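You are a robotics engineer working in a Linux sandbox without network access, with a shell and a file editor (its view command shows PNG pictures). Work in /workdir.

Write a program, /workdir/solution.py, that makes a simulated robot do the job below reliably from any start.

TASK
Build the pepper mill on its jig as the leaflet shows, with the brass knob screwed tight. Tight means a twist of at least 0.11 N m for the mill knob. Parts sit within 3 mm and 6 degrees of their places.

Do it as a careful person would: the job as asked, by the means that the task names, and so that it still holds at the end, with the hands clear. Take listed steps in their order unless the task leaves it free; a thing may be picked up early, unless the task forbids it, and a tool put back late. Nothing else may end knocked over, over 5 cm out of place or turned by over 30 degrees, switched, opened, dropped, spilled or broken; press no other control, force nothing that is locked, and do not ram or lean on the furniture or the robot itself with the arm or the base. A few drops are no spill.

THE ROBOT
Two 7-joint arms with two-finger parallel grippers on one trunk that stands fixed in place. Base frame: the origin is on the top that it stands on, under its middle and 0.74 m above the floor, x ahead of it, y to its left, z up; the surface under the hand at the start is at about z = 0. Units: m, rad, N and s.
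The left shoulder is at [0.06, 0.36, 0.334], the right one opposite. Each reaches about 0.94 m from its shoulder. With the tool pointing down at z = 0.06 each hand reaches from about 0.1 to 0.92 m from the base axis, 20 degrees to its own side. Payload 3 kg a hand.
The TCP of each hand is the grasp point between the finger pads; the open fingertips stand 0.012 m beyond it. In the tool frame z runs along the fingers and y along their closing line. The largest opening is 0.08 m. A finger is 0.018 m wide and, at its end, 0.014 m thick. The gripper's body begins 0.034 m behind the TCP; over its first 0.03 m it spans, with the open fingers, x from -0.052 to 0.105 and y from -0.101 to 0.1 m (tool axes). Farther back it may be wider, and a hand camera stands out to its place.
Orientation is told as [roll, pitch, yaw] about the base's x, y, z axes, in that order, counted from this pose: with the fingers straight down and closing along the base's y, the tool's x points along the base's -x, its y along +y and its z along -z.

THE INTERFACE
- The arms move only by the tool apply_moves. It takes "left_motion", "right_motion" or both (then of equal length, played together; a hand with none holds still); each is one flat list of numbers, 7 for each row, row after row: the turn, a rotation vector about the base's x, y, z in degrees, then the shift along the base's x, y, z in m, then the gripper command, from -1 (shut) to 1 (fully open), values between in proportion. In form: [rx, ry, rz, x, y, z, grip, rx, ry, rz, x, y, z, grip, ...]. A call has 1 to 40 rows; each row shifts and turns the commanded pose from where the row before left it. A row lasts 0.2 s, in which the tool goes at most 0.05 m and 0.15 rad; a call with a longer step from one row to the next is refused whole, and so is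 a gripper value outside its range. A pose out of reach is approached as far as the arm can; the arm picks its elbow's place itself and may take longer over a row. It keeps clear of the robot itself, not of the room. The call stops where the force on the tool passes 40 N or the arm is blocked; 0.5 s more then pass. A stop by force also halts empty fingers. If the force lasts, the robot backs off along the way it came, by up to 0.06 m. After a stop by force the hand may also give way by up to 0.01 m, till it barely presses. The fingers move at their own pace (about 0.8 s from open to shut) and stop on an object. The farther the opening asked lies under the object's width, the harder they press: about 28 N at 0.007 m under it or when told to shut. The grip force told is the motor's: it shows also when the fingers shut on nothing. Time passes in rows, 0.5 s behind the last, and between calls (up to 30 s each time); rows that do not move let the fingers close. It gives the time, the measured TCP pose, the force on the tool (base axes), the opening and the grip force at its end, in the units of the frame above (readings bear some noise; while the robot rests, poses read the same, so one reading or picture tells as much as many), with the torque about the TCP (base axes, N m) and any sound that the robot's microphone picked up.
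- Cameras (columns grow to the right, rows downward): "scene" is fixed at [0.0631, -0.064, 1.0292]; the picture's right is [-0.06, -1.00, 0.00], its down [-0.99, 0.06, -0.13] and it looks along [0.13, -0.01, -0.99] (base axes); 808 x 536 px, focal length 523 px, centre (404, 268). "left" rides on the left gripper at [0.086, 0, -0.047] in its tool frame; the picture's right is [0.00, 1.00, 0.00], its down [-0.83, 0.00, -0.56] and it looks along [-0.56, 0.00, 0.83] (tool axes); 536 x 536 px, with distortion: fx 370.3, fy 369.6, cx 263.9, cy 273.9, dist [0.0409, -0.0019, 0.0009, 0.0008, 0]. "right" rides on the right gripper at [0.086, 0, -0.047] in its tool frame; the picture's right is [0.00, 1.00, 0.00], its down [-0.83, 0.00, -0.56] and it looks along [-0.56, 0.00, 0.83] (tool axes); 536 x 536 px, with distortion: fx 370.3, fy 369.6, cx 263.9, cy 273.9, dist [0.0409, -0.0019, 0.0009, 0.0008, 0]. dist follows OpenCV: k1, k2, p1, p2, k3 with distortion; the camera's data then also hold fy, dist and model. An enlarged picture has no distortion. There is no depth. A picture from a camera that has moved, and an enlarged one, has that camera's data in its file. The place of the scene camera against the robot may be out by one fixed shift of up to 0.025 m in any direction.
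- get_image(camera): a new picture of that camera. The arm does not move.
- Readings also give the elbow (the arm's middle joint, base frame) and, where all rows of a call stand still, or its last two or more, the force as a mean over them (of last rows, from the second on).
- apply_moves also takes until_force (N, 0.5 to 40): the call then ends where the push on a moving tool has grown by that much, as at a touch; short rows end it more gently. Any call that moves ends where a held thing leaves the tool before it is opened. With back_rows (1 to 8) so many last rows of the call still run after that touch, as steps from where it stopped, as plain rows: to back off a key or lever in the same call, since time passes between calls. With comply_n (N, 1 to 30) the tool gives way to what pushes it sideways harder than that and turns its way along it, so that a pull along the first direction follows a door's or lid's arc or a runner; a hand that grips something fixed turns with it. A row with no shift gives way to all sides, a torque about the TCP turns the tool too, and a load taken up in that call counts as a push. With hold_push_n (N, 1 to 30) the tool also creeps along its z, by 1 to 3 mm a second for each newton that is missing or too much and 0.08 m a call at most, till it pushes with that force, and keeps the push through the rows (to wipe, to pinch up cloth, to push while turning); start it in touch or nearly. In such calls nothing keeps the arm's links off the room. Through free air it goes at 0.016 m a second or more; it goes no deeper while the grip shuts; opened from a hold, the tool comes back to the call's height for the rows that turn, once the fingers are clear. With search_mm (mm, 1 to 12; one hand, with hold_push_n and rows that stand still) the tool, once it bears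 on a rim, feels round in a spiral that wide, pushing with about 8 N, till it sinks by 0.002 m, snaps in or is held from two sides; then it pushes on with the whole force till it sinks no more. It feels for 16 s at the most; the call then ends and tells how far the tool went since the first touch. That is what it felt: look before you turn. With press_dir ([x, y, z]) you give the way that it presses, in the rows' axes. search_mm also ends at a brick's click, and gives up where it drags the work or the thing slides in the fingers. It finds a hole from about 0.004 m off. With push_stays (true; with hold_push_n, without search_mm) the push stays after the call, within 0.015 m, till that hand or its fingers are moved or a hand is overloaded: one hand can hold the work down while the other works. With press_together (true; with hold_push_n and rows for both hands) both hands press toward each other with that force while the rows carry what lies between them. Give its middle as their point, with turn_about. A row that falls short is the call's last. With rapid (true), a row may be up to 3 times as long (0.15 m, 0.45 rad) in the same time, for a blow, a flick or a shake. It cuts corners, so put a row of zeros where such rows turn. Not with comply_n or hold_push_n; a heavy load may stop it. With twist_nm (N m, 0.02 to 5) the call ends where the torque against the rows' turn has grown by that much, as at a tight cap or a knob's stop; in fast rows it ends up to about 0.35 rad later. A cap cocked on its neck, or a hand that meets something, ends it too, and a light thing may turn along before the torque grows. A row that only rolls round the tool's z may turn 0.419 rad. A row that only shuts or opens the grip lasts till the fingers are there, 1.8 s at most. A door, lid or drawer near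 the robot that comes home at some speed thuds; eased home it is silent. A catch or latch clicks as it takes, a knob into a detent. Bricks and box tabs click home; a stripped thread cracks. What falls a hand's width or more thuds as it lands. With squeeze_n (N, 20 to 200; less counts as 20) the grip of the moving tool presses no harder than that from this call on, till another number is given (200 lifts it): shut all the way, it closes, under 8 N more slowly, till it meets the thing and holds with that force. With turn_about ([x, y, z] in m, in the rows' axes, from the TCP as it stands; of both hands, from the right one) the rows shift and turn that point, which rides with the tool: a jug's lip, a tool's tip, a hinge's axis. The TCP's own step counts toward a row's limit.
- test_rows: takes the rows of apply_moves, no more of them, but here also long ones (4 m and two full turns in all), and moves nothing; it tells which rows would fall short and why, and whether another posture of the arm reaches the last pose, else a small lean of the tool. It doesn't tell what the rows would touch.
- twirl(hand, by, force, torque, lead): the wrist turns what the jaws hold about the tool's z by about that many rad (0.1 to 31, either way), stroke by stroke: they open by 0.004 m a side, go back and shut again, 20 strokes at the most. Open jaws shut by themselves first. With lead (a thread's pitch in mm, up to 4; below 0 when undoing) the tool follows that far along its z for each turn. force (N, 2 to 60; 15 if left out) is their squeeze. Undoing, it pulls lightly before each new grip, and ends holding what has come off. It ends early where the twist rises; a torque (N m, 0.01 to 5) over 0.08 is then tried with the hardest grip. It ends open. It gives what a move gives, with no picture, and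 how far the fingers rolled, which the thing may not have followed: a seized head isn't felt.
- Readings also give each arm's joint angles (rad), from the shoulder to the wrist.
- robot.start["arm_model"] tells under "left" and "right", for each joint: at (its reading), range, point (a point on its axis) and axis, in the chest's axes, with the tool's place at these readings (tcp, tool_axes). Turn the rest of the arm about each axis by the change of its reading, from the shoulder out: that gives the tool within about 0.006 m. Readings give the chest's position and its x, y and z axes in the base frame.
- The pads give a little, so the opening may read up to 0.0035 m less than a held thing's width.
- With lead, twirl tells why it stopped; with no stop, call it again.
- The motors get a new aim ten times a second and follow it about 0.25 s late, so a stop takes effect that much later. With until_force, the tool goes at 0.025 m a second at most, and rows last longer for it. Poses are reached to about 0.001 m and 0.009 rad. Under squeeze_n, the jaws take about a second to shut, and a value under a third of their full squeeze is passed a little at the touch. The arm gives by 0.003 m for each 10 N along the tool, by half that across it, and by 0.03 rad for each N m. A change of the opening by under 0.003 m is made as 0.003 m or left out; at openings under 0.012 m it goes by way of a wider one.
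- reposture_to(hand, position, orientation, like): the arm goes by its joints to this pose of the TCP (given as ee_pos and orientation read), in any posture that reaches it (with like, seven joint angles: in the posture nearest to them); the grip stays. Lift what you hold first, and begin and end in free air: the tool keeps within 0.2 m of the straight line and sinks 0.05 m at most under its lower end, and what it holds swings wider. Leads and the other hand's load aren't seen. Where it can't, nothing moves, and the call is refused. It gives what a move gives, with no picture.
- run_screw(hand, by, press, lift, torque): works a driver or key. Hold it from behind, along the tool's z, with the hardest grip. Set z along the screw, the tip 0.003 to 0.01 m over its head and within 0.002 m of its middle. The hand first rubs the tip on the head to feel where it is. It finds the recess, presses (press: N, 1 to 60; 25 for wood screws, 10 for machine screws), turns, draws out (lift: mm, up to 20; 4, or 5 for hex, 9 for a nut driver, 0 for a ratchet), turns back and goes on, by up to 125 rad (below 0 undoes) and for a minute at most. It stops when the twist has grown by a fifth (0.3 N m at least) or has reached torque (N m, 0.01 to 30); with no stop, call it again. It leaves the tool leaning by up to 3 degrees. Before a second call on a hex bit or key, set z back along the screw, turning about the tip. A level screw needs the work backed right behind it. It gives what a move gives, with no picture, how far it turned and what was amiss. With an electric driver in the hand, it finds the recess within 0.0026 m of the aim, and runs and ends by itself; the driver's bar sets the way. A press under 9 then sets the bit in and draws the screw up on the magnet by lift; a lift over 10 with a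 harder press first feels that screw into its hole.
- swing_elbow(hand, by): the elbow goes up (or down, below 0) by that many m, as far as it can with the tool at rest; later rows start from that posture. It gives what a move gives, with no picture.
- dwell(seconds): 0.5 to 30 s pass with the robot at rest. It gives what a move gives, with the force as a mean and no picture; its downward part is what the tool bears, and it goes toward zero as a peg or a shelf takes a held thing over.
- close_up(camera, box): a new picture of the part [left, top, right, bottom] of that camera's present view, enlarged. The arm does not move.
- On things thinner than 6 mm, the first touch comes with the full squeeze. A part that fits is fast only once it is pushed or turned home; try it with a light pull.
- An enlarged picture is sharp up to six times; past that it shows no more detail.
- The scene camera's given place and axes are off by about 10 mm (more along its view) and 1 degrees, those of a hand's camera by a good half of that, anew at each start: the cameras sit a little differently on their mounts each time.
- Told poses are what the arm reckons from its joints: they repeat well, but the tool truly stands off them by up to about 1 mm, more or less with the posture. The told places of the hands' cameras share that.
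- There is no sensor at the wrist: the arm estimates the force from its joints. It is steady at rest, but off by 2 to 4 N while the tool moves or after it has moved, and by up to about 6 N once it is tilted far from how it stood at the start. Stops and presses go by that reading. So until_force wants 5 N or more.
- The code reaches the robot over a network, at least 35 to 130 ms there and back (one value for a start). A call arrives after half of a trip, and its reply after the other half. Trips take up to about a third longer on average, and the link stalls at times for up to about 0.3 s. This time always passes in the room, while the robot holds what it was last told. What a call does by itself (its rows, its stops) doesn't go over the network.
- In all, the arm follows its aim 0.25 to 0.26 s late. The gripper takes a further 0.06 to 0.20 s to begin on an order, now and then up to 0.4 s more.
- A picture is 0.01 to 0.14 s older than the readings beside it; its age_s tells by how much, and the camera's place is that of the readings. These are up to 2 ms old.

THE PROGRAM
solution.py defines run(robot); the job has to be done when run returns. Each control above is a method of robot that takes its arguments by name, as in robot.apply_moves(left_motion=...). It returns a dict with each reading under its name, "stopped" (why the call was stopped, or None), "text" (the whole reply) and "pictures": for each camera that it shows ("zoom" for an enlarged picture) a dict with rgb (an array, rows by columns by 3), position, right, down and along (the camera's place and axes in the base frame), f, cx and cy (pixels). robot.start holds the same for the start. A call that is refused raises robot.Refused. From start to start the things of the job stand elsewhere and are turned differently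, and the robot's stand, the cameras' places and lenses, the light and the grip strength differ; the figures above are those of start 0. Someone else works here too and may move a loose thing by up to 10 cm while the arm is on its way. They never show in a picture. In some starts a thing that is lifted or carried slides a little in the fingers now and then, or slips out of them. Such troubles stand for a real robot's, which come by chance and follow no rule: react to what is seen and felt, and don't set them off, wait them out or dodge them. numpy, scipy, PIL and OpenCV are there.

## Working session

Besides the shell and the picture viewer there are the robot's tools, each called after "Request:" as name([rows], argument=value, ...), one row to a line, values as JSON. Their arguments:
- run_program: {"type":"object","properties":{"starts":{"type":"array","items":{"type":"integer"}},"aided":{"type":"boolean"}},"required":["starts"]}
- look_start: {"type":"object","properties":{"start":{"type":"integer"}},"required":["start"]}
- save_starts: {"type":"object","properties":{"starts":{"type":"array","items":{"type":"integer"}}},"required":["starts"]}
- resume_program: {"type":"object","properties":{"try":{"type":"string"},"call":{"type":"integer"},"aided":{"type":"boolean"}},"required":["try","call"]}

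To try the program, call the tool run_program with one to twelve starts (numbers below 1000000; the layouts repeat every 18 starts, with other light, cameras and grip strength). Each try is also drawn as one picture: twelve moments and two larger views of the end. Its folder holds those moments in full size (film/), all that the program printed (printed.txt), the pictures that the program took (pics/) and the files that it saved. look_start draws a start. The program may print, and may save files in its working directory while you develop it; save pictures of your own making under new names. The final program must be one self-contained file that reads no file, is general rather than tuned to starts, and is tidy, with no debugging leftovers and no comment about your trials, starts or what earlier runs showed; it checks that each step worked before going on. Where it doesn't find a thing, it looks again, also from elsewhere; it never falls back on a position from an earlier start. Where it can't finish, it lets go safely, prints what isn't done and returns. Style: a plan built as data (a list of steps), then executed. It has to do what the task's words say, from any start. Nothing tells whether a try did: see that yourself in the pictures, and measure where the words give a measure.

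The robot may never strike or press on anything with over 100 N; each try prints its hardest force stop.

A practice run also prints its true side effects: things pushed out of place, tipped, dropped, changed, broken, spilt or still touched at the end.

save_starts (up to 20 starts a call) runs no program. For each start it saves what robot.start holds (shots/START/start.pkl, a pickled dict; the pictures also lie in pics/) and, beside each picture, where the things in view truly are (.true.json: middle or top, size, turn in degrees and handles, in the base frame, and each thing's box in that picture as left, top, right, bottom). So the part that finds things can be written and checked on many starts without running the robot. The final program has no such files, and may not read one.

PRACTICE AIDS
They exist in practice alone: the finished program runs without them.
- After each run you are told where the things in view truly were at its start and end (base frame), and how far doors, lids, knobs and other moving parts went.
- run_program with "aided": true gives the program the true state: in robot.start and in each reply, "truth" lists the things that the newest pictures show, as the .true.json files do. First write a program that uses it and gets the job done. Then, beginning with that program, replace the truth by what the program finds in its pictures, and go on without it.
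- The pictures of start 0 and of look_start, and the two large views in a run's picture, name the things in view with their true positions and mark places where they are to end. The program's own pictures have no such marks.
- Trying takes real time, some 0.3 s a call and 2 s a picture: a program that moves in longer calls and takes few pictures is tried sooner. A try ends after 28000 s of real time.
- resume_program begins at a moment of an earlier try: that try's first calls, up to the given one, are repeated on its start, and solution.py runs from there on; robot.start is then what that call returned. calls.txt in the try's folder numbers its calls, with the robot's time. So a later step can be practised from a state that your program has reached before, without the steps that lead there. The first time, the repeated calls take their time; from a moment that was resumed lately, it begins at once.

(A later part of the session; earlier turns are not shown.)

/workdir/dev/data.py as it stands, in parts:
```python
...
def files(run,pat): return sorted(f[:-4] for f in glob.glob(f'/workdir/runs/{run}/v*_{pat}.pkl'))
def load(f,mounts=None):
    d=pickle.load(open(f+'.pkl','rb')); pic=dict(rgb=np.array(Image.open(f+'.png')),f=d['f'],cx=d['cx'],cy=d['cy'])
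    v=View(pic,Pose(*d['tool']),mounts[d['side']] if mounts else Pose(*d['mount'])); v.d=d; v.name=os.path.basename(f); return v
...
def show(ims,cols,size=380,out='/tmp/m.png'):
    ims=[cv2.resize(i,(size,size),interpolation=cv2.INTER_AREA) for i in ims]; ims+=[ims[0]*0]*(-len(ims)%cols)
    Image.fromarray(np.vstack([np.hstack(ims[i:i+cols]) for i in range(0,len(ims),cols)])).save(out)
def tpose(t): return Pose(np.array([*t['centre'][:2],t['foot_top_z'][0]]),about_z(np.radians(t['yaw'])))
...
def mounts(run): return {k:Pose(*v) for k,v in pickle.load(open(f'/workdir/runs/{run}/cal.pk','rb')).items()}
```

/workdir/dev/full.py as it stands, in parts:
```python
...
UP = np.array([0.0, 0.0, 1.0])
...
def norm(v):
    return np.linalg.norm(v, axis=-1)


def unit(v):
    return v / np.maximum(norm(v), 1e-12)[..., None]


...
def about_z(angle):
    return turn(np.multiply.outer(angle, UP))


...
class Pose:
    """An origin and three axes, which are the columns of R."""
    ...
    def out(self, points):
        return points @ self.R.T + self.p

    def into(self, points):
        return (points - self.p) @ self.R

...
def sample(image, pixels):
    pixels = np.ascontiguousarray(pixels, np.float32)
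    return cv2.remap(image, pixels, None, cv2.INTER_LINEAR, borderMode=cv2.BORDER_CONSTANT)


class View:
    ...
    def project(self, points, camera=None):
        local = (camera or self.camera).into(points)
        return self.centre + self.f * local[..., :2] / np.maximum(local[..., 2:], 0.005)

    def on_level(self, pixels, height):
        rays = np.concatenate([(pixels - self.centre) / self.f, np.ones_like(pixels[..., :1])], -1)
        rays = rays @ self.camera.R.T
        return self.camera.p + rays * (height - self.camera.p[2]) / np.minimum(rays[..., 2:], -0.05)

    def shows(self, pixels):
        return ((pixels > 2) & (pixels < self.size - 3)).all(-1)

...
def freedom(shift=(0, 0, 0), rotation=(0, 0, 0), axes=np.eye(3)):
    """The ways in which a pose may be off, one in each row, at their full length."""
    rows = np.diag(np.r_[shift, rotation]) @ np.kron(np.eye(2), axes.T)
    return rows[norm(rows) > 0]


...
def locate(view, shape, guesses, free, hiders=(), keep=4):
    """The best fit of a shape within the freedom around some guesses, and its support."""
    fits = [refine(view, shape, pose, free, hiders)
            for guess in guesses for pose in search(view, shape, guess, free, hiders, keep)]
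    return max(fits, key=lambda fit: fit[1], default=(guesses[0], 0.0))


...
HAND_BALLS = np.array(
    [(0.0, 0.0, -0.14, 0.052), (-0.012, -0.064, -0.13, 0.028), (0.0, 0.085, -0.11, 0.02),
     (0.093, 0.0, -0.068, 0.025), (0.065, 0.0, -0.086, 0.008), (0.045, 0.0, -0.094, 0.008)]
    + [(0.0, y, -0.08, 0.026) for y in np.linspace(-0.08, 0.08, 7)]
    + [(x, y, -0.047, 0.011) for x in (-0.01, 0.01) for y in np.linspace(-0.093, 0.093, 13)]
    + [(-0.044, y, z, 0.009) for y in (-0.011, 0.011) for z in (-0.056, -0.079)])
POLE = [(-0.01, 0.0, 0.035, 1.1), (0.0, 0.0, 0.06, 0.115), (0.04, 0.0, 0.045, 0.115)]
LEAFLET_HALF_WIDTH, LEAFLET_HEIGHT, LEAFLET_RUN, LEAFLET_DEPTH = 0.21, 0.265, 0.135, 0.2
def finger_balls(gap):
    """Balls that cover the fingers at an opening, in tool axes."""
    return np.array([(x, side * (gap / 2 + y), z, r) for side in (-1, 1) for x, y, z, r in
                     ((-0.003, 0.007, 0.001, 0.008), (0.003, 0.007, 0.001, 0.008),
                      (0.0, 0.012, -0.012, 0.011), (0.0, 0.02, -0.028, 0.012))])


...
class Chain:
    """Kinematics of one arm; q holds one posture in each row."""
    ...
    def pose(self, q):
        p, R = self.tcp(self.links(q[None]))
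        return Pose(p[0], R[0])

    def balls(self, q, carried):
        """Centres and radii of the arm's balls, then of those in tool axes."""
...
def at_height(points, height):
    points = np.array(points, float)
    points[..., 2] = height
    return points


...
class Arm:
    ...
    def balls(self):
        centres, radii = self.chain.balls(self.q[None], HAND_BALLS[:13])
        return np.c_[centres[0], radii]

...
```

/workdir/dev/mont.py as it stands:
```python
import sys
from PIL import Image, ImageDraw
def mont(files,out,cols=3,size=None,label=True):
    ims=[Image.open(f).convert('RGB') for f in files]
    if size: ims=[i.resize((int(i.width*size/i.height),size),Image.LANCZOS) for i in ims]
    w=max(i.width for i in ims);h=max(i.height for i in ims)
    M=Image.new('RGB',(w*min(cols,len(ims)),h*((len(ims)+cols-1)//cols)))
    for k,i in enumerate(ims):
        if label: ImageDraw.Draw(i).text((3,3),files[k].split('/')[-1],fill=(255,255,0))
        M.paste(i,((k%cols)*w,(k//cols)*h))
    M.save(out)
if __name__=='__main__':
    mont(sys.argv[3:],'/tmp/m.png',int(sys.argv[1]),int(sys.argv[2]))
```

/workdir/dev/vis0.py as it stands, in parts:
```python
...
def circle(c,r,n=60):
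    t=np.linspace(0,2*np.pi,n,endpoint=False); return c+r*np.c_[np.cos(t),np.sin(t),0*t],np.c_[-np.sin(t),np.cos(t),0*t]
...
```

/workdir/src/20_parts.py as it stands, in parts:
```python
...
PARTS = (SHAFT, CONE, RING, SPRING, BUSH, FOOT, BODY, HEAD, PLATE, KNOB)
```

```bash
cd /workdir && python3 dev/mont.py 3 620 runs/010_start1/v*_survey.png runs/010_start3/v*_survey.png runs/010_start11/v*_survey.png
```

```text
(no output)
```

View /tmp/m.png

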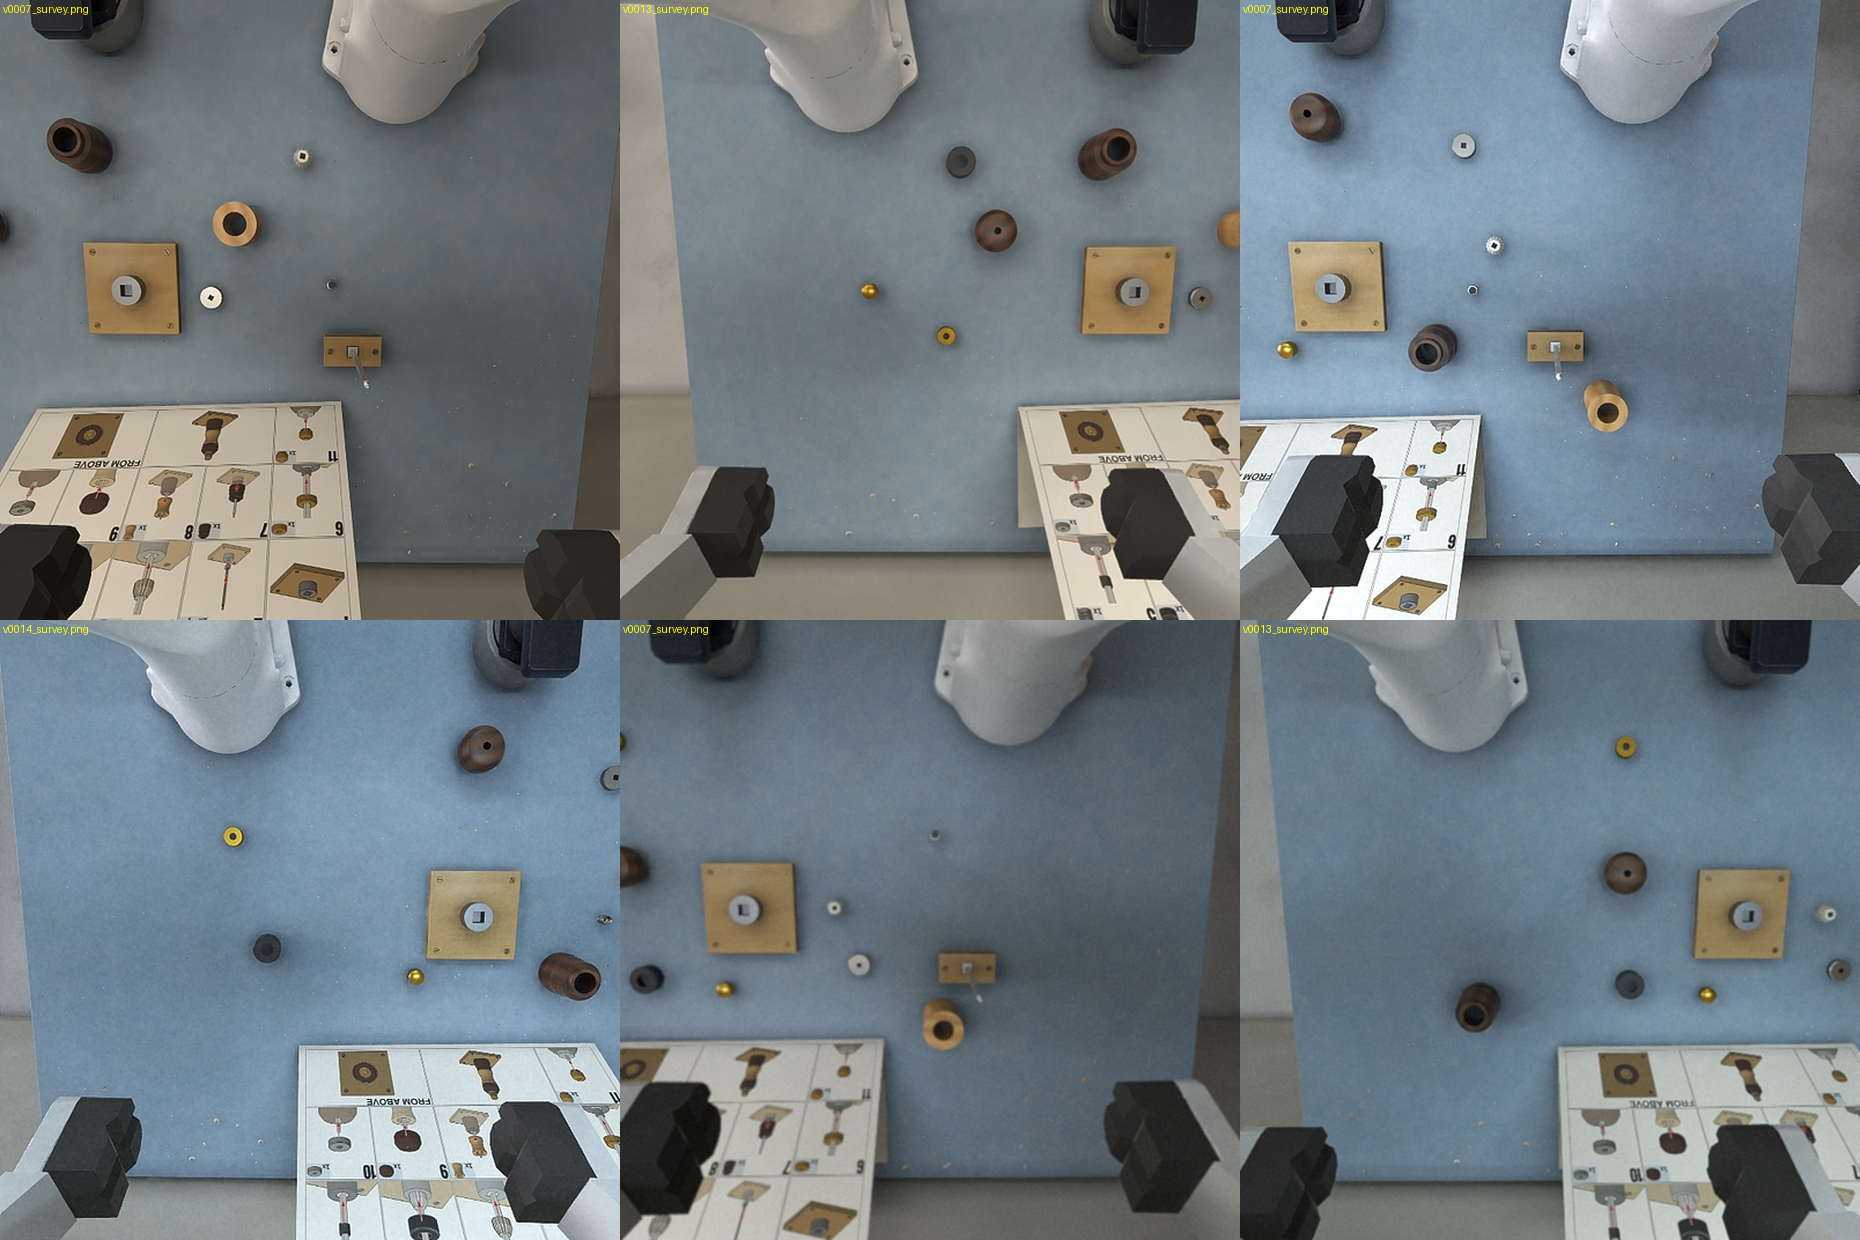

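View /workdir/start0/pics/000_scene.png

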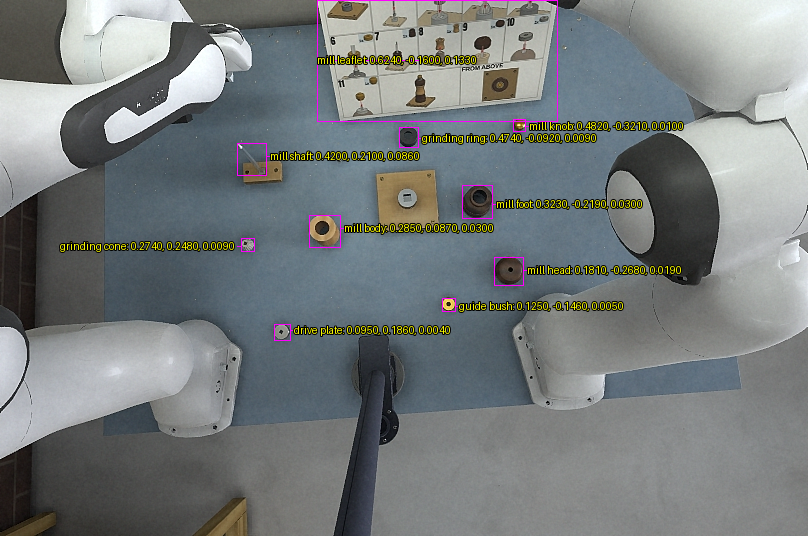

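```bash
cd /workdir && grep -h -E "MOVED|left the tool|HEARD" runs/*/printed.txt | head; tail -25 runs/010_start11/printed.txt | cut -c1-250; sed -n 200,206p runs/010_start11/calls.txt | cut -c1-300; cat dev/build.sh; python3 - <<'E'
import sys; sys.path.insert(0,'dev')
from data import *
for run in('010_start1','010_start3','010_start11'):
    M=mounts(run)
    for f in files(run,'survey'):
        v=load(f,M); print(run,v.d['side'],v.f,v.centre,v.on_level(np.array([[0,0],[535,0],[0,535],[535,535],[268,476.]]),0)[:,:2].tolist().__repr__()[:0], v.on_level(np.array([[0,0],[535,0],[0,535],[535,535],[268,478.]]),0)[:,:2].round(2).tolist())
import json
P=[]
for s in range(18):
    for cam in('scene','left','right'):
        T=json.load(open(f'shots/{s}/pics/000_{cam}.true.json')); T=T if isinstance(T,list) else T['things']
        P+=[t['centre'] for t in T if 'leaf' not in t['name']]
P=np.array(P); print(P.min(0),P.max(0))
E
```

```text
STOP stopped in row 10 (right hand): the held thing left the tool; the commanded pose is now the measured one
HEARD thud
HEARD thud
HEARD thud
   [204] STOP stopped in row 3 (left hand): the held thing left the tool; the commanded pose is now the measured one [0.2, 2.3, 0.5] [0.3, 0.3, 0.4]
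left cost 0.58 lean 42 yaw 150->150 least 0.043
gripped True 0.0506 [ 0.0004 -0.0009  0.0031]
held off [-0.0017  0.0016 -0.0027] 4 31.0 True
shaft {'name': 'mill shaft', 'centre': [0.34, 0.02, 0.096], 'size': [0.014, 0.014, 0.161], 'yaw': -90.0, 'tilt': 0, 'foot_top_z': [0.016, 0.177]}
lowered True bottom z 0.042300000000000004 seat 0.012 force [1.1 0.9 0.8] xy [ 0.0003 -0.0002]
seat [0.    0.001] [0.012, 0.072] 0 31.0 True
== mill body t=295 call 194
left cost 0.00 lean 42 yaw -150->-150 least 0.032
   [202] STOP stopped in row 18 (left hand): the force on the tool changed by as much as was asked; the commanded pose now lies on the row's line, as far along as the tool got [-0.6, 2.8, 0.5] [0.2, 0.8, 0.6]
gripped False 0.0432 [0.     0.0004 0.0045]
   [204] STOP stopped in row 3 (left hand): the held thing left the tool; the commanded pose is now the measured one [0.2, 2.3, 0.5] [0.3, 0.3, 0.4]
Traceback (most recent call last):
  File "solution.py", line 657, in run
    a.move(Pose(w.point + HOVER * UP, R)); a.move(Pose(w.via, R))
    ~~~~~~^^^^^^^^^^^^^^^^^^^^^^^^^^^^^^^
  File "solution.py", line 509, in move
    if not self.play(self.rows_to(goal, pace)):
           ~~~~~~~~~^^^^^^^^^^^^^^^^^^^^^^^^^^
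  File "solution.py", line 493, in play
    raise Dropped(f"the {part.name} slipped out of the fingers")
<run_path>.Dropped: the mill body slipped out of the fingers
200 301.6 s close_up
201 303.1 s apply_moves
202 307.3 s apply_moves
203 309.2 s apply_moves
204 310.4 s apply_moves
#!/bin/bash
cd /workdir
cat src/[0-9]*.py > dev/full.py
if [ -n "$1" ]; then cat dev/full.py "$@" > solution.py; else cp dev/full.py solution.py; fi
python3 -m py_compile solution.py
010_start1 left 377.0 [264.4 274.1]  [[-0.01, -0.12], [-0.01, 0.62], [0.85, -0.21], [0.84, 0.73], [0.73, 0.26]]
010_start1 right 377.0 [264.4 274.1]  [[-0.03, -0.64], [-0.03, 0.14], [0.87, -0.75], [0.86, 0.24], [0.75, -0.25]]
010_start3 left 377.0 [264.4 274.1]  [[-0.01, -0.13], [-0.02, 0.64], [0.85, -0.22], [0.86, 0.73], [0.74, 0.25]]
010_start3 right 377.0 [264.4 274.1]  [[-0.03, -0.64], [-0.03, 0.13], [0.86, -0.73], [0.84, 0.23], [0.74, -0.25]]
010_start11 left 377.0 [264.4 274.1]  [[-0.02, -0.12], [-0.01, 0.64], [0.85, -0.22], [0.85, 0.74], [0.74, 0.26]]
010_start11 right 377.0 [264.4 274.1]  [[-0.02, -0.62], [-0.03, 0.15], [0.84, -0.71], [0.85, 0.24], [0.73, -0.24]]
[ 0.059 -0.537  0.004] [0.592 0.41  0.086]
```

```bash
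cd /workdir && python3 dev/mont.py 6 320 $(for s in 0 1 2 3 4 5 6 7 8 9 10 11 12 13 14 15 16 17; do echo shots/$s/pics/000_scene.png; done)
```

```text
(no output)
```

View /tmp/m.png

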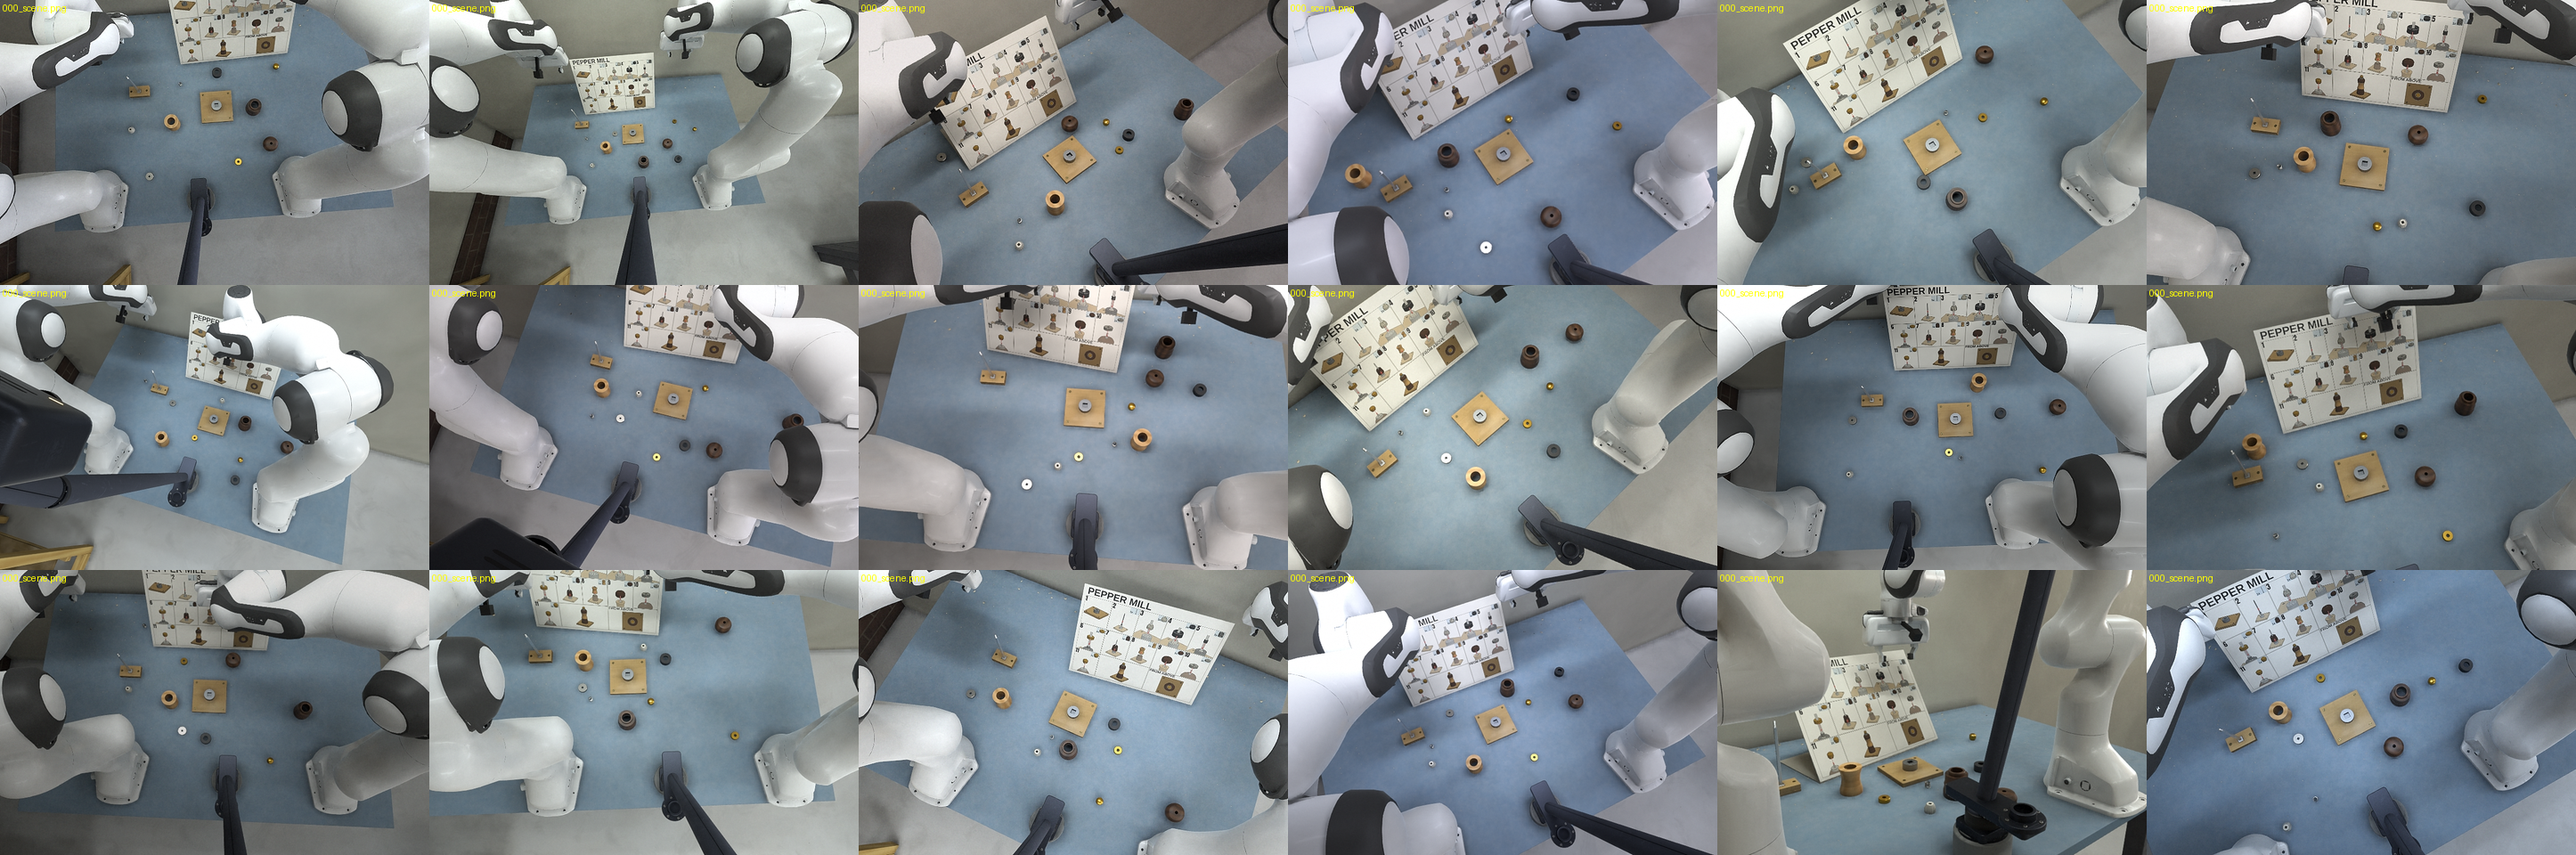

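```bash
cd /workdir && cat > src/42_find.py <<'E'


# ---------------------------------------------------------- finding things

TABLE = np.array([[-0.06, -0.6], [0.71, 0.6]])
BALL = 1.15 * unit(np.array([v for v in itertools.product((-1, 0, 1), repeat=3) if any(v)], float))


def leaflet_corners(pose, margin=0.0):
    section = [(-margin, 0), (LEAFLET_DEPTH + margin, 0), (LEAFLET_RUN - margin, LEAFLET_HEIGHT + margin)]
    return pose.out(np.array([(x, side * (LEAFLET_HALF_WIDTH + margin), z)
                              for x, z in section for side in (-1, 1)]))


def leaflet_contrast(views, places):
    """For places (x, y, yaw): how much brighter than its surroundings the sheet's rim would be."""
    across = np.linspace(-0.95, 0.95, 20) * LEAFLET_HALF_WIDTH
    slope = unit(np.array([LEAFLET_RUN, 0, LEAFLET_HEIGHT]))
    rim = [((0, y, 0), slope) for y in across]
    rim += [(s * slope + (0, side * LEAFLET_HALF_WIDTH, 0), (0, -side, 0))
            for side in (-1, 1) for s in np.linspace(0.01, 0.12, 7)]
    points, inward = np.swapaxes(np.array(rim), 0, 1)
    axes, origins = np.swapaxes(about_z(places[:, 2]), 1, 2), at_height(places, 0)[:, None]
    total, count = 0, 0
    for view in views:
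        red = cv2.GaussianBlur(np.log(view.rgb[..., 0].astype(np.float32) + 10), (0, 0), 1.5)
        inner, outer = (view.project((points + step * inward) @ axes + origins) for step in (0.016, -0.012))
        shown = view.shows(inner) & view.shows(outer)
        total += (np.clip((sample(red, inner) - sample(red, outer)) / 0.5, -1, 1) * shown).sum(1)
        count += shown.sum(1)
    return total / np.maximum(count, 20)


def find_leaflet(views):
    best, span = np.array([0.5, 0.0, 0.0]), np.array([0.18, 0.36, 0.45])
    for steps in ((12, 20, 7), (5, 5, 5)):
        places = best + span * np.stack(np.meshgrid(*(np.linspace(-1, 1, 2 * n + 1) for n in steps)), -1).reshape(-1, 3)
        contrast = leaflet_contrast(views, places)
        best, span = places[contrast > contrast.max() - 0.02].mean(0), 1.5 * span / steps
    return Pose(at_height(best, 0), about_z(best[2])), contrast.max()


class Sight:
    """A view of the table: where the top is not hidden by known solids, and where it looks odd."""

    def __init__(self, view, solids, smoothing=16):
        self.view = view
        grid = np.dstack(np.meshgrid(*(np.arange(n, dtype=float) for n in view.size)))
        spots = view.on_level(grid, 0.0)[..., :2]
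        self.open = ((spots > TABLE[0]) & (spots < TABLE[1])).all(-1)
        for points in solids:
            if view.camera.into(points)[..., 2].max() > 0.01:
                self.open &= ~view.cover(points)
        logs = np.log(cv2.GaussianBlur(view.rgb.astype(np.float32), (0, 0), 0.9) + 10)
        tint = logs - logs.mean(2, keepdims=True)
        usual = np.median(tint[self.open], axis=0) if self.open.any() else 0
        bare = self.open & (norm(tint - usual) < 0.08)
        for _ in range(2):
            sums = np.dstack([logs, np.ones(bare.shape)]).astype(np.float32) * bare[..., None]
            sums = cv2.GaussianBlur(sums, (0, 0), smoothing) + 0.003 * sums.mean((0, 1)) + 1e-9
            self.colour = logs - sums[..., :3] / sums[..., 3:]
            light = self.colour.mean(2)
            odd = np.hypot(norm(self.colour - light[..., None]) / 0.07, light / 0.3) > 1
            bare = self.open & (cv2.dilate(odd.astype(np.uint8), np.ones((7, 7))) == 0)
        odd = cv2.morphologyEx((odd & self.open).astype(np.uint8), cv2.MORPH_CLOSE, np.ones((3, 3)))
        self.contours = cv2.findContours(odd, cv2.RETR_EXTERNAL, cv2.CHAIN_APPROX_NONE)[0]
        self.odd = cv2.drawContours(odd, self.contours, -1, 1, cv2.FILLED) > 0

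    def blobs(self):
        """The odd patches that are larger than crumbs, the largest first."""
        blobs = []
        for contour in sorted(self.contours, key=cv2.contourArea, reverse=True):
            middle, sides, _ = cv2.minAreaRect(contour)
            scale = self.view.scale(self.view.on_level(np.array(middle), 0.015))
            blob = Blob(self.view, np.array(middle), (max(sides) + 1) / scale)
            if 0.008 < blob.length < 0.22 and cv2.contourArea(contour) > (0.005 * scale) ** 2:
                blobs.append(blob)
        return blobs

    def likeness(self, thing, pose):
        """How well a thing at a pose would account for an odd patch, by its outline and colour."""
        cover = self.view.cover(pose.out(thing.shape.corners))
        rim = 2 * int(0.004 * self.view.scale(pose.p)) + 1
        near = cv2.dilate(cover.astype(np.uint8), np.ones((rim, rim))) > 0
        inside = cover & self.odd
        if not inside.any():
            return 0.0
        overlap = inside.sum() / max((cover & self.open | near & self.odd).sum(), 0.6 * cover.sum())
        warmth = np.median(self.colour[inside][:, 0] - self.colour[inside][:, 2])
        return overlap - 2 * abs(warmth - np.clip(warmth, *thing.warmth))


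@dataclass
class Blob:
    view: View
    pixel: np.ndarray
    length: float

    def point(self, height):
        return self.view.on_level(self.pixel, height)
E
dev/build.sh; cat > dev/t_find.py <<'E'
from data import *
st=pickle.load(open('/workdir/shots/1/start.pkl','rb'))
chest=Pose(np.array(st['chest position']),np.eye(3)); CH={s:Chain(st['arm_model'][s],chest) for s in('left','right')}
def robot_solids(v):
    d=v.d; out=[]
    for s in CH:
        q=d['q'] if s==d['side'] else d['other']
        c,r=CH[s].balls(np.array(q)[None],np.vstack([HAND_BALLS[13:],finger_balls(d['gap'])]))
        out+=list(c[0][:,None]+BALL*r[:,None,None])
    out+=[np.vstack([[x,y,z]+BALL*[r,r,0] for z in(0,h)]) for x,y,r,h in POLE]
    return out
if __name__=='__main__':
    ims=[]
    for run in('010_start1','010_start3','010_start11'):
        M=mounts(run); vs=[load(f,M) for f in files(run,'survey')]
        t0=time.time(); leaf,c=find_leaflet(vs); L=vs[0].d['truth']['mill leaflet']; R=about_z(np.radians(L['yaw']+90))
        print(run,leaf.p,np.degrees(leaf.yaw),c,'true',np.array(L['centre'])-R[:,0]*.0965,L['yaw']+90,time.time()-t0)
        for v in vs:
            t0=time.time(); s=Sight(v,robot_solids(v)+[leaflet_corners(leaf,.012)]); B=s.blobs(); print(len(B),time.time()-t0,[round(b.length*1000) for b in B])
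            im=v.rgb.copy(); im[~s.open]//=3; cv2.drawContours(im,s.contours,-1,(255,0,0),1)
            for b in B: cv2.circle(im,tuple(int(x) for x in b.pixel),int(b.length*v.scale(b.point(0))/2+3),(0,255,0),1)
            ims.append(im)
    show(ims,3,536)
E
OMP_NUM_THREADS=1 python3 dev/t_find.py
```

```text
Traceback (most recent call last):
  File "/workdir/dev/t_find.py", line 16, in <module>
    t0=time.time(); leaf,c=find_leaflet(vs); L=vs[0].d['truth']['mill leaflet']; R=about_z(np.radians(L['yaw']+90))
                                               ~~~~~~~~~~~~~~~~^^^^^^^^^^^^^^^^
KeyError: 'mill leaflet'
```

View /tmp/m.png

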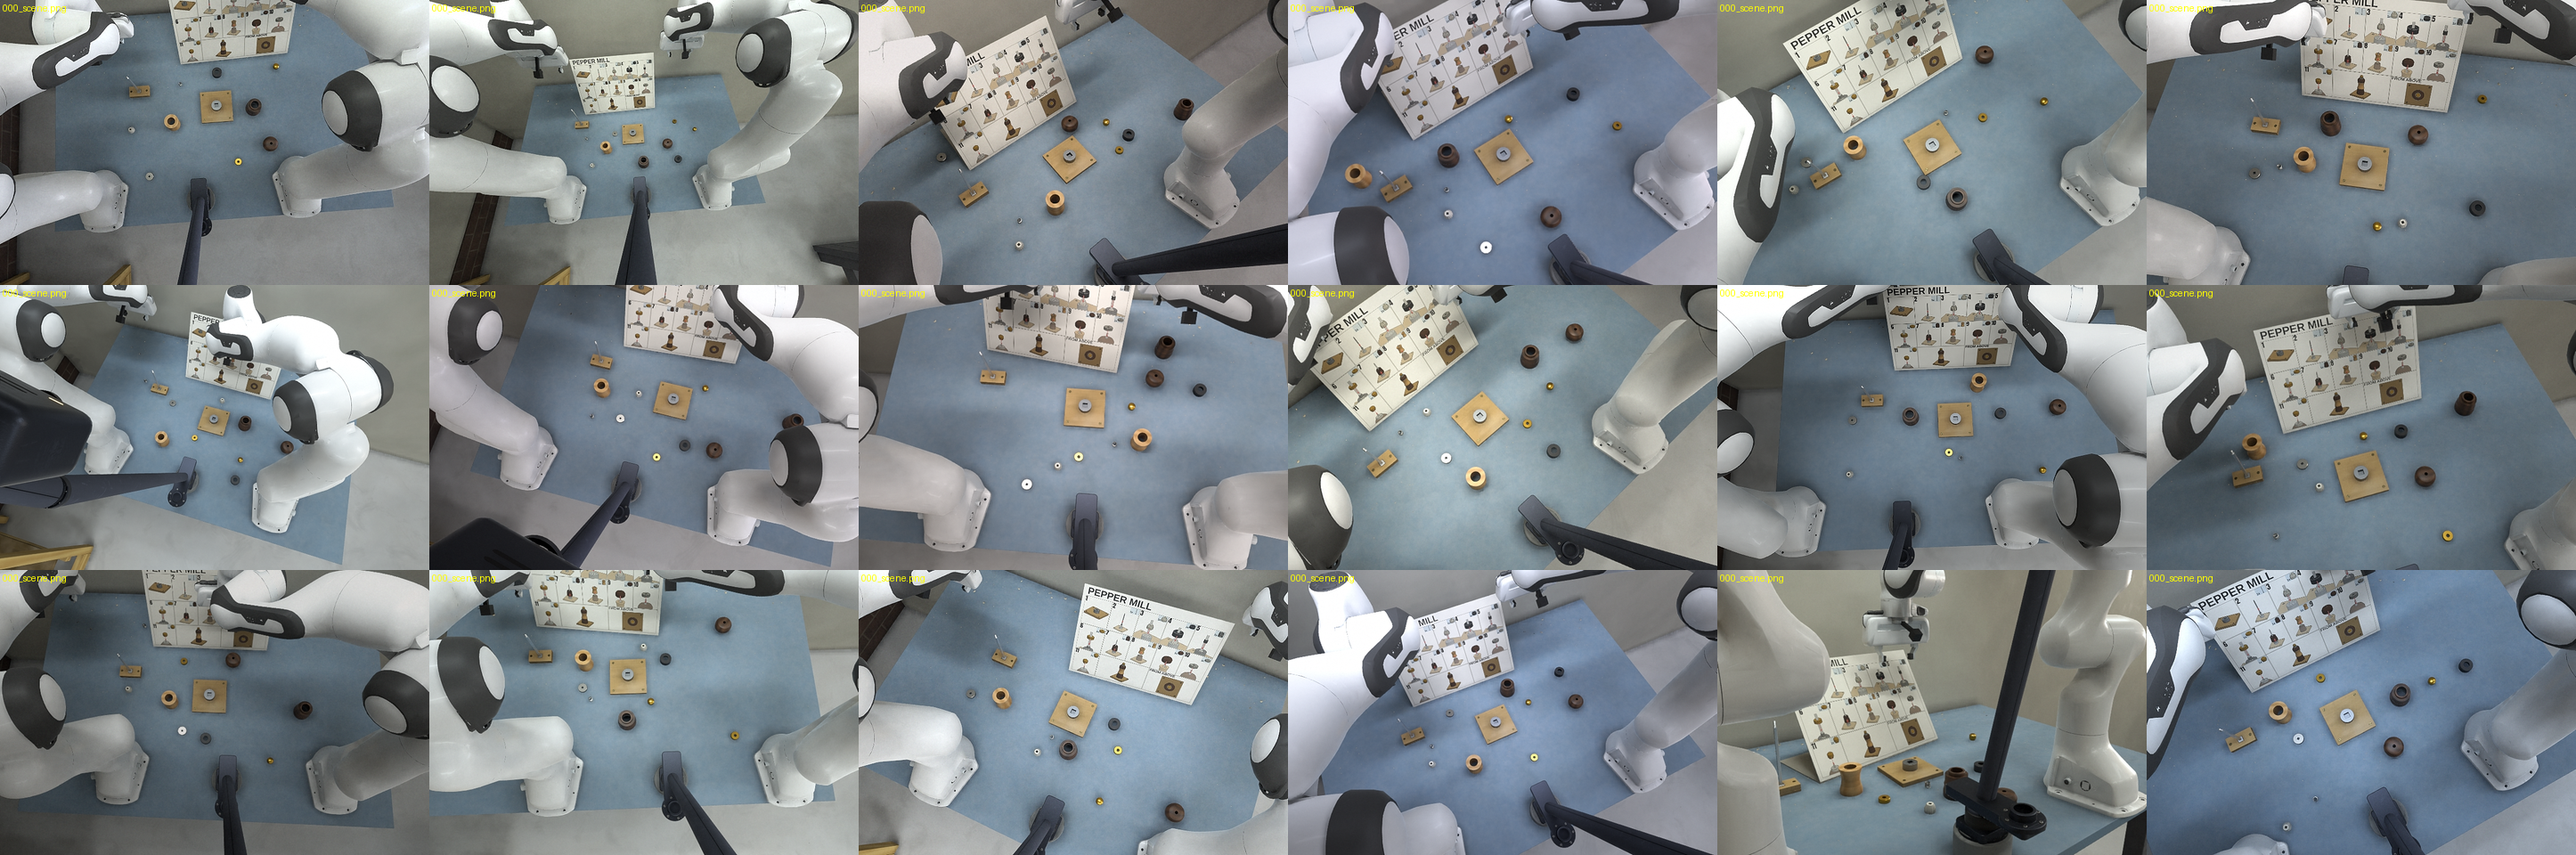

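```bash
cd /workdir && rm /tmp/m.png; cat >> dev/data.py <<'E'
def first_truth(run):
    T={}
    for f in files(run,'*'):
        for k,t in pickle.load(open(f+'.pkl','rb'))['truth'].items(): T.setdefault(k,t)
    return T
E
sed -i "s/L=vs\[0\].d\['truth'\]\['mill leaflet'\]/L=first_truth(run)['mill leaflet']/" dev/t_find.py; OMP_NUM_THREADS=1 python3 dev/t_find.py
```

```text
010_start1 [0.506 0.081 0.   ] 2.7624750836664695 0.7517599692711463 true [0.501 0.087 0.133] 2.0 0.22036957740783691
15 0.15218567848205566 [134, 94, 90, 73, 35, 49, 67, 27, 46, 15, 19, 12, 28, 11, 10]
13 0.15087509155273438 [137, 85, 61, 113, 57, 44, 35, 32, 29, 66, 41, 10, 9]
010_start3 [ 0.53  -0.049  0.   ] 0.6629940200799533 0.7977509865394006 true [ 0.525 -0.055  0.133] 1.0 0.17465925216674805
15 0.15146303176879883 [135, 78, 88, 76, 80, 34, 66, 34, 26, 17, 33, 45, 10, 10, 8]
14 0.1483461856842041 [134, 90, 68, 127, 43, 33, 33, 27, 59, 22, 45, 10, 8, 8]
010_start11 [ 0.533 -0.014  0.   ] 4.174478019420866e-16 0.7676324110764724 true [ 0.527 -0.016  0.133] 1.0 0.1680924892425537
16 0.15000009536743164 [134, 86, 78, 59, 51, 123, 34, 33, 64, 28, 26, 53, 13, 30, 11, 10]
14 0.14956331253051758 [137, 76, 64, 43, 68, 33, 35, 32, 87, 29, 10, 35, 8, 8]
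```

View /tmp/m.png

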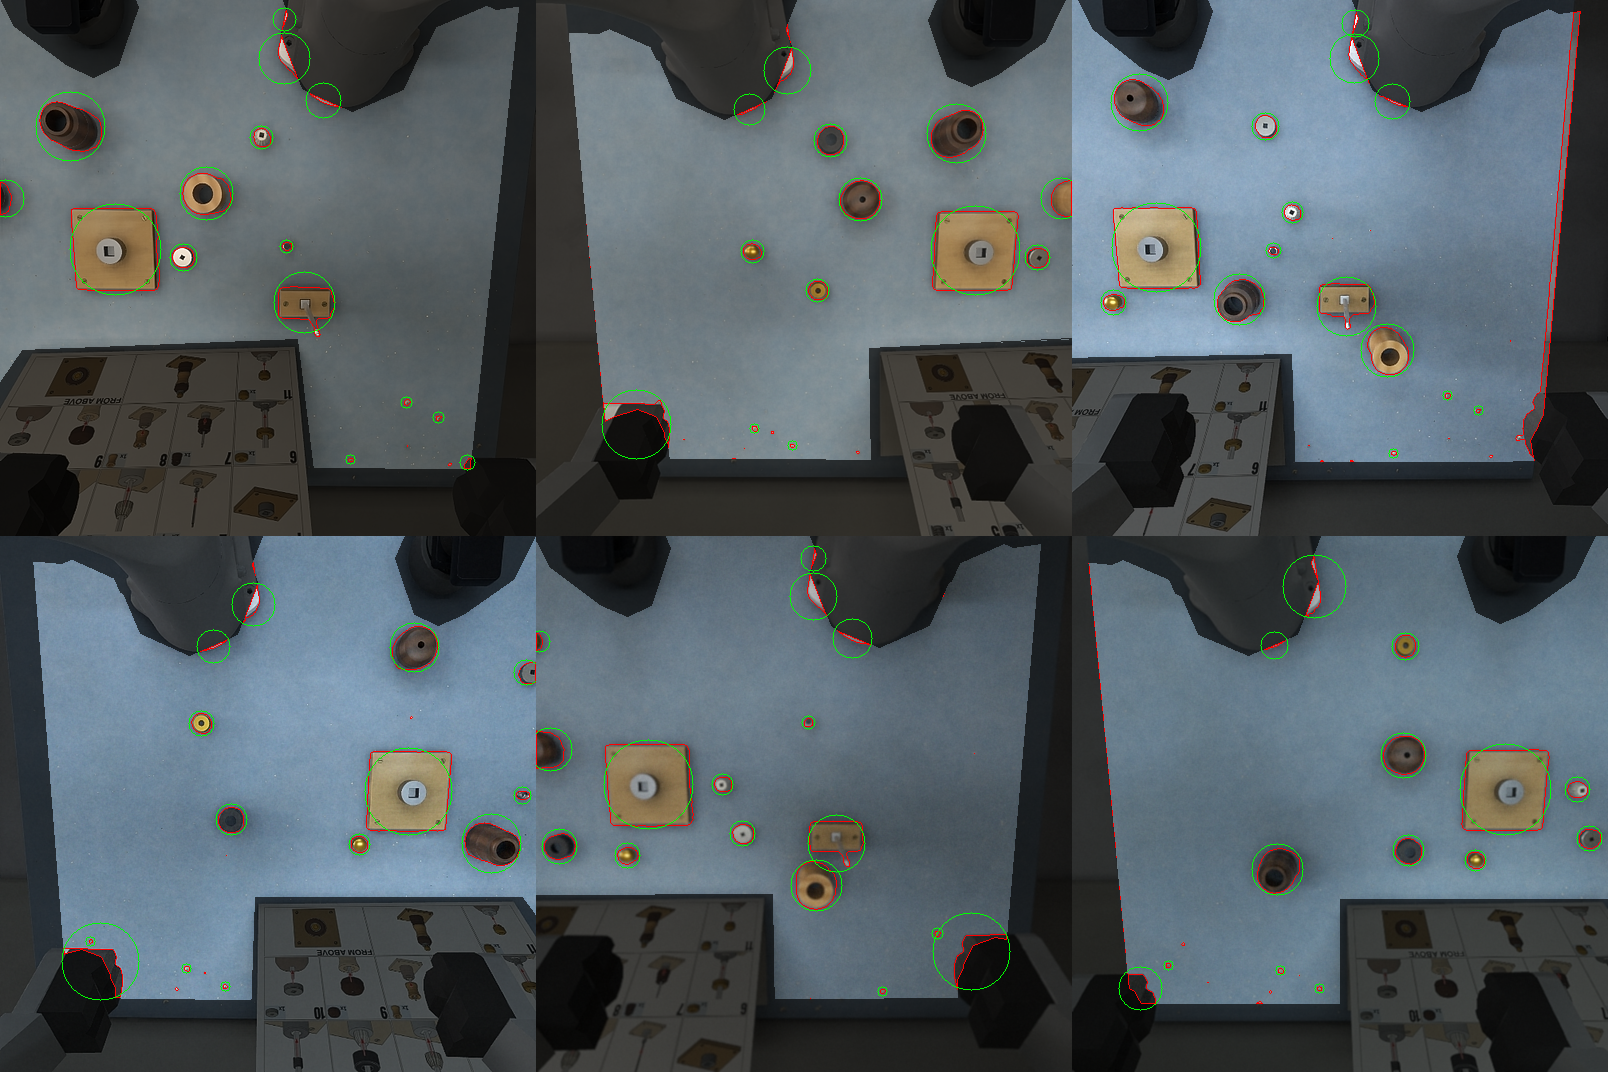

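```bash
cd /workdir && cat > dev/t_id.py <<'E'
from t_find import *
for run in('010_start1','010_start3','010_start11'):
    M=mounts(run); T=first_truth(run)
    v=load(files(run,'survey')[0],M)
    if run=='010_start1': print('flange',v.on_level(np.array([[279,55],[287,10],[345,107],[413,55.]]),0.0)-CH['left'].shoulder)
    for f in files(run,'far-*'):
        n=f.split('far-')[1]
        if n in('jig','mill-shaft'): continue
        v=load(f,M); true=BY[n]; tp=tpose(T[true.name]); t0=time.time()
        s=Sight(v,[],60); t1=time.time(); out=[]
        px=v.project(tp.out(true.height/2*UP))+[5,-4]
        for p in PARTS[1:]:
            g=Pose(at_height(v.on_level(px,p.height/2),0)); r=.004+max(true.radius-p.radius,0)
            pose,sup=locate(v,p.shape,[g],freedom((r,r,0),(0,0,.8*p.keyed)),keep=2)
            l=s.likeness(p,pose); out.append((sup+l,p.name,sup,l))
            if p is true:
                ins=v.cover(pose.out(p.shape.corners))&s.odd; w=np.median(s.colour[ins][:,0]-s.colour[ins][:,2]); li=np.median(s.colour[ins].mean(1)); me=out[-1]; err=(pose.p-tp.p)[:2]*1000
        o=max(x for x in out if x[1]!=true.name)
        print(f'{run[4:]:8}{n:14} sup {me[2]:.2f} like {me[3]:.2f} warm {w:.2f} light {li:.2f} err {err.round(1)} | {o[1]:14} {o[2]:.2f} {o[3]:.2f}  t {t1-t0:.1f} {time.time()-t1:.1f}')
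E
OMP_NUM_THREADS=1 python3 dev/t_id.py; python3 dev/mont.py 3 500 runs/010_start{1,3,11}/v*_far-mill-shaft.png runs/010_start{1,3,11}/v*_hoverfull-mill-shaft.png
```

```text
flange [[ 0.001 -0.093 -0.334]
 [-0.057 -0.082 -0.334]
 [ 0.071  0.004 -0.334]
 [ 0.     0.098 -0.334]]
start1  grinding-cone  sup 0.49 like 0.89 warm 0.24 light 0.08 err [-0.3 -0.1] | drive plate    0.25 0.67  t 0.4 0.9
start1  spring         sup 0.47 like 0.74 warm 0.11 light -0.53 err [0.4 0.4] | grinding cone  0.22 0.40  t 0.4 0.9
start1  mill-body      sup 0.83 like 0.90 warm 0.67 light 0.16 err [0.  0.4] | mill head      0.46 0.89  t 0.4 1.3
start1  drive-plate    sup 0.58 like 0.92 warm 0.22 light 0.66 err [0.1 0.9] | grinding cone  0.20 0.64  t 0.4 0.9
start1  grinding-ring  sup 0.87 like 0.96 warm 0.18 light -0.54 err [-0.1 -0.5] | drive plate    0.23 0.68  t 0.4 0.9
start1  guide-bush     sup 0.72 like 0.92 warm 1.46 light -0.29 err [0.3 0.2] | mill knob      0.52 0.69  t 0.4 0.8
start1  mill-foot      sup 0.54 like 0.96 warm 0.47 light -0.62 err [-0.4  0.4] | mill body      0.36 0.94  t 0.4 1.3
start1  mill-head      sup 0.78 like 0.93 warm 0.52 light -0.52 err [-0.4 -0.5] | mill body      0.27 0.94  t 0.4 1.3
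start1  mill-knob      sup 0.58 like 0.85 warm 1.44 light -0.41 err [-0.4  0.1] | guide bush     0.22 0.79  t 0.4 0.9
start3  grinding-cone  sup 0.47 like 0.87 warm 0.24 light 0.14 err [-0.9  0.5] | drive plate    0.17 0.69  t 0.4 0.9
start3  spring         sup 0.45 like 0.84 warm 0.09 light -0.50 err [-0.4  1.6] | grinding cone  0.25 0.39  t 0.4 0.8
start3  mill-foot      sup 0.54 like 0.88 warm 0.38 light -0.60 err [0.5 0.1] | mill body      0.37 0.86  t 0.4 1.3
start3  mill-body      sup 0.72 like 0.95 warm 0.80 light 0.08 err [0.3 1.2] | mill head      0.22 0.86  t 0.4 1.2
start3  drive-plate    sup 0.71 like 0.94 warm 0.24 light 0.16 err [-0.2 -0.6] | grinding cone  0.22 0.62  t 0.4 1.1
start3  grinding-ring  sup 0.73 like 0.97 warm 0.18 light -0.62 err [ 2.  -0.3] | drive plate    0.21 0.68  t 0.4 1.0
start3  guide-bush     sup 0.75 like 0.96 warm 1.35 light -0.02 err [ 1.7 -0.2] | mill knob      0.52 0.72  t 0.4 0.8
start3  mill-head      sup 0.72 like 0.91 warm 0.56 light -0.53 err [0.4 0.3] | mill foot      0.13 0.80  t 0.4 1.4
start3  mill-knob      sup 0.73 like 0.85 warm 1.42 light -0.44 err [1.1 0.1] | guide bush     0.22 0.85  t 0.4 0.9
start11 grinding-cone  sup 0.49 like 0.88 warm 0.25 light 0.05 err [ 0.4 -0.1] | drive plate    0.18 0.70  t 0.4 0.9
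start11 spring         sup 0.44 like 0.80 warm 0.10 light -0.48 err [ 1.  -0.7] | grinding cone  0.18 0.38  t 0.4 1.0
start11 mill-body      sup 0.67 like 0.92 warm 0.79 light 0.03 err [ 1.9 -1. ] | mill head      0.22 0.84  t 0.4 1.4
start11 drive-plate    sup 0.46 like 0.90 warm 0.24 light 0.30 err [ 1.5 -0.2] | grinding cone  0.21 0.60  t 0.5 1.1
start11 grinding-ring  sup 0.74 like 0.95 warm 0.19 light -0.61 err [-0.9 -0. ] | drive plate    0.18 0.67  t 0.4 1.1
start11 guide-bush     sup 0.66 like 0.95 warm 1.41 light -0.29 err [-1.   0.2] | mill knob      0.47 0.72  t 0.4 1.0
start11 mill-foot      sup 0.54 like 0.97 warm 0.45 light -0.69 err [-0.9 -0.7] | mill body      0.32 0.93  t 0.4 1.3
start11 mill-head      sup 0.77 like 0.91 warm 0.52 light -0.54 err [-1.   0.2] | mill body      0.28 0.95  t 0.4 1.4
start11 mill-knob      sup 0.67 like 0.85 warm 1.41 light -0.54 err [-0.2  0.5] | guide bush     0.19 0.89  t 0.4 0.9
```

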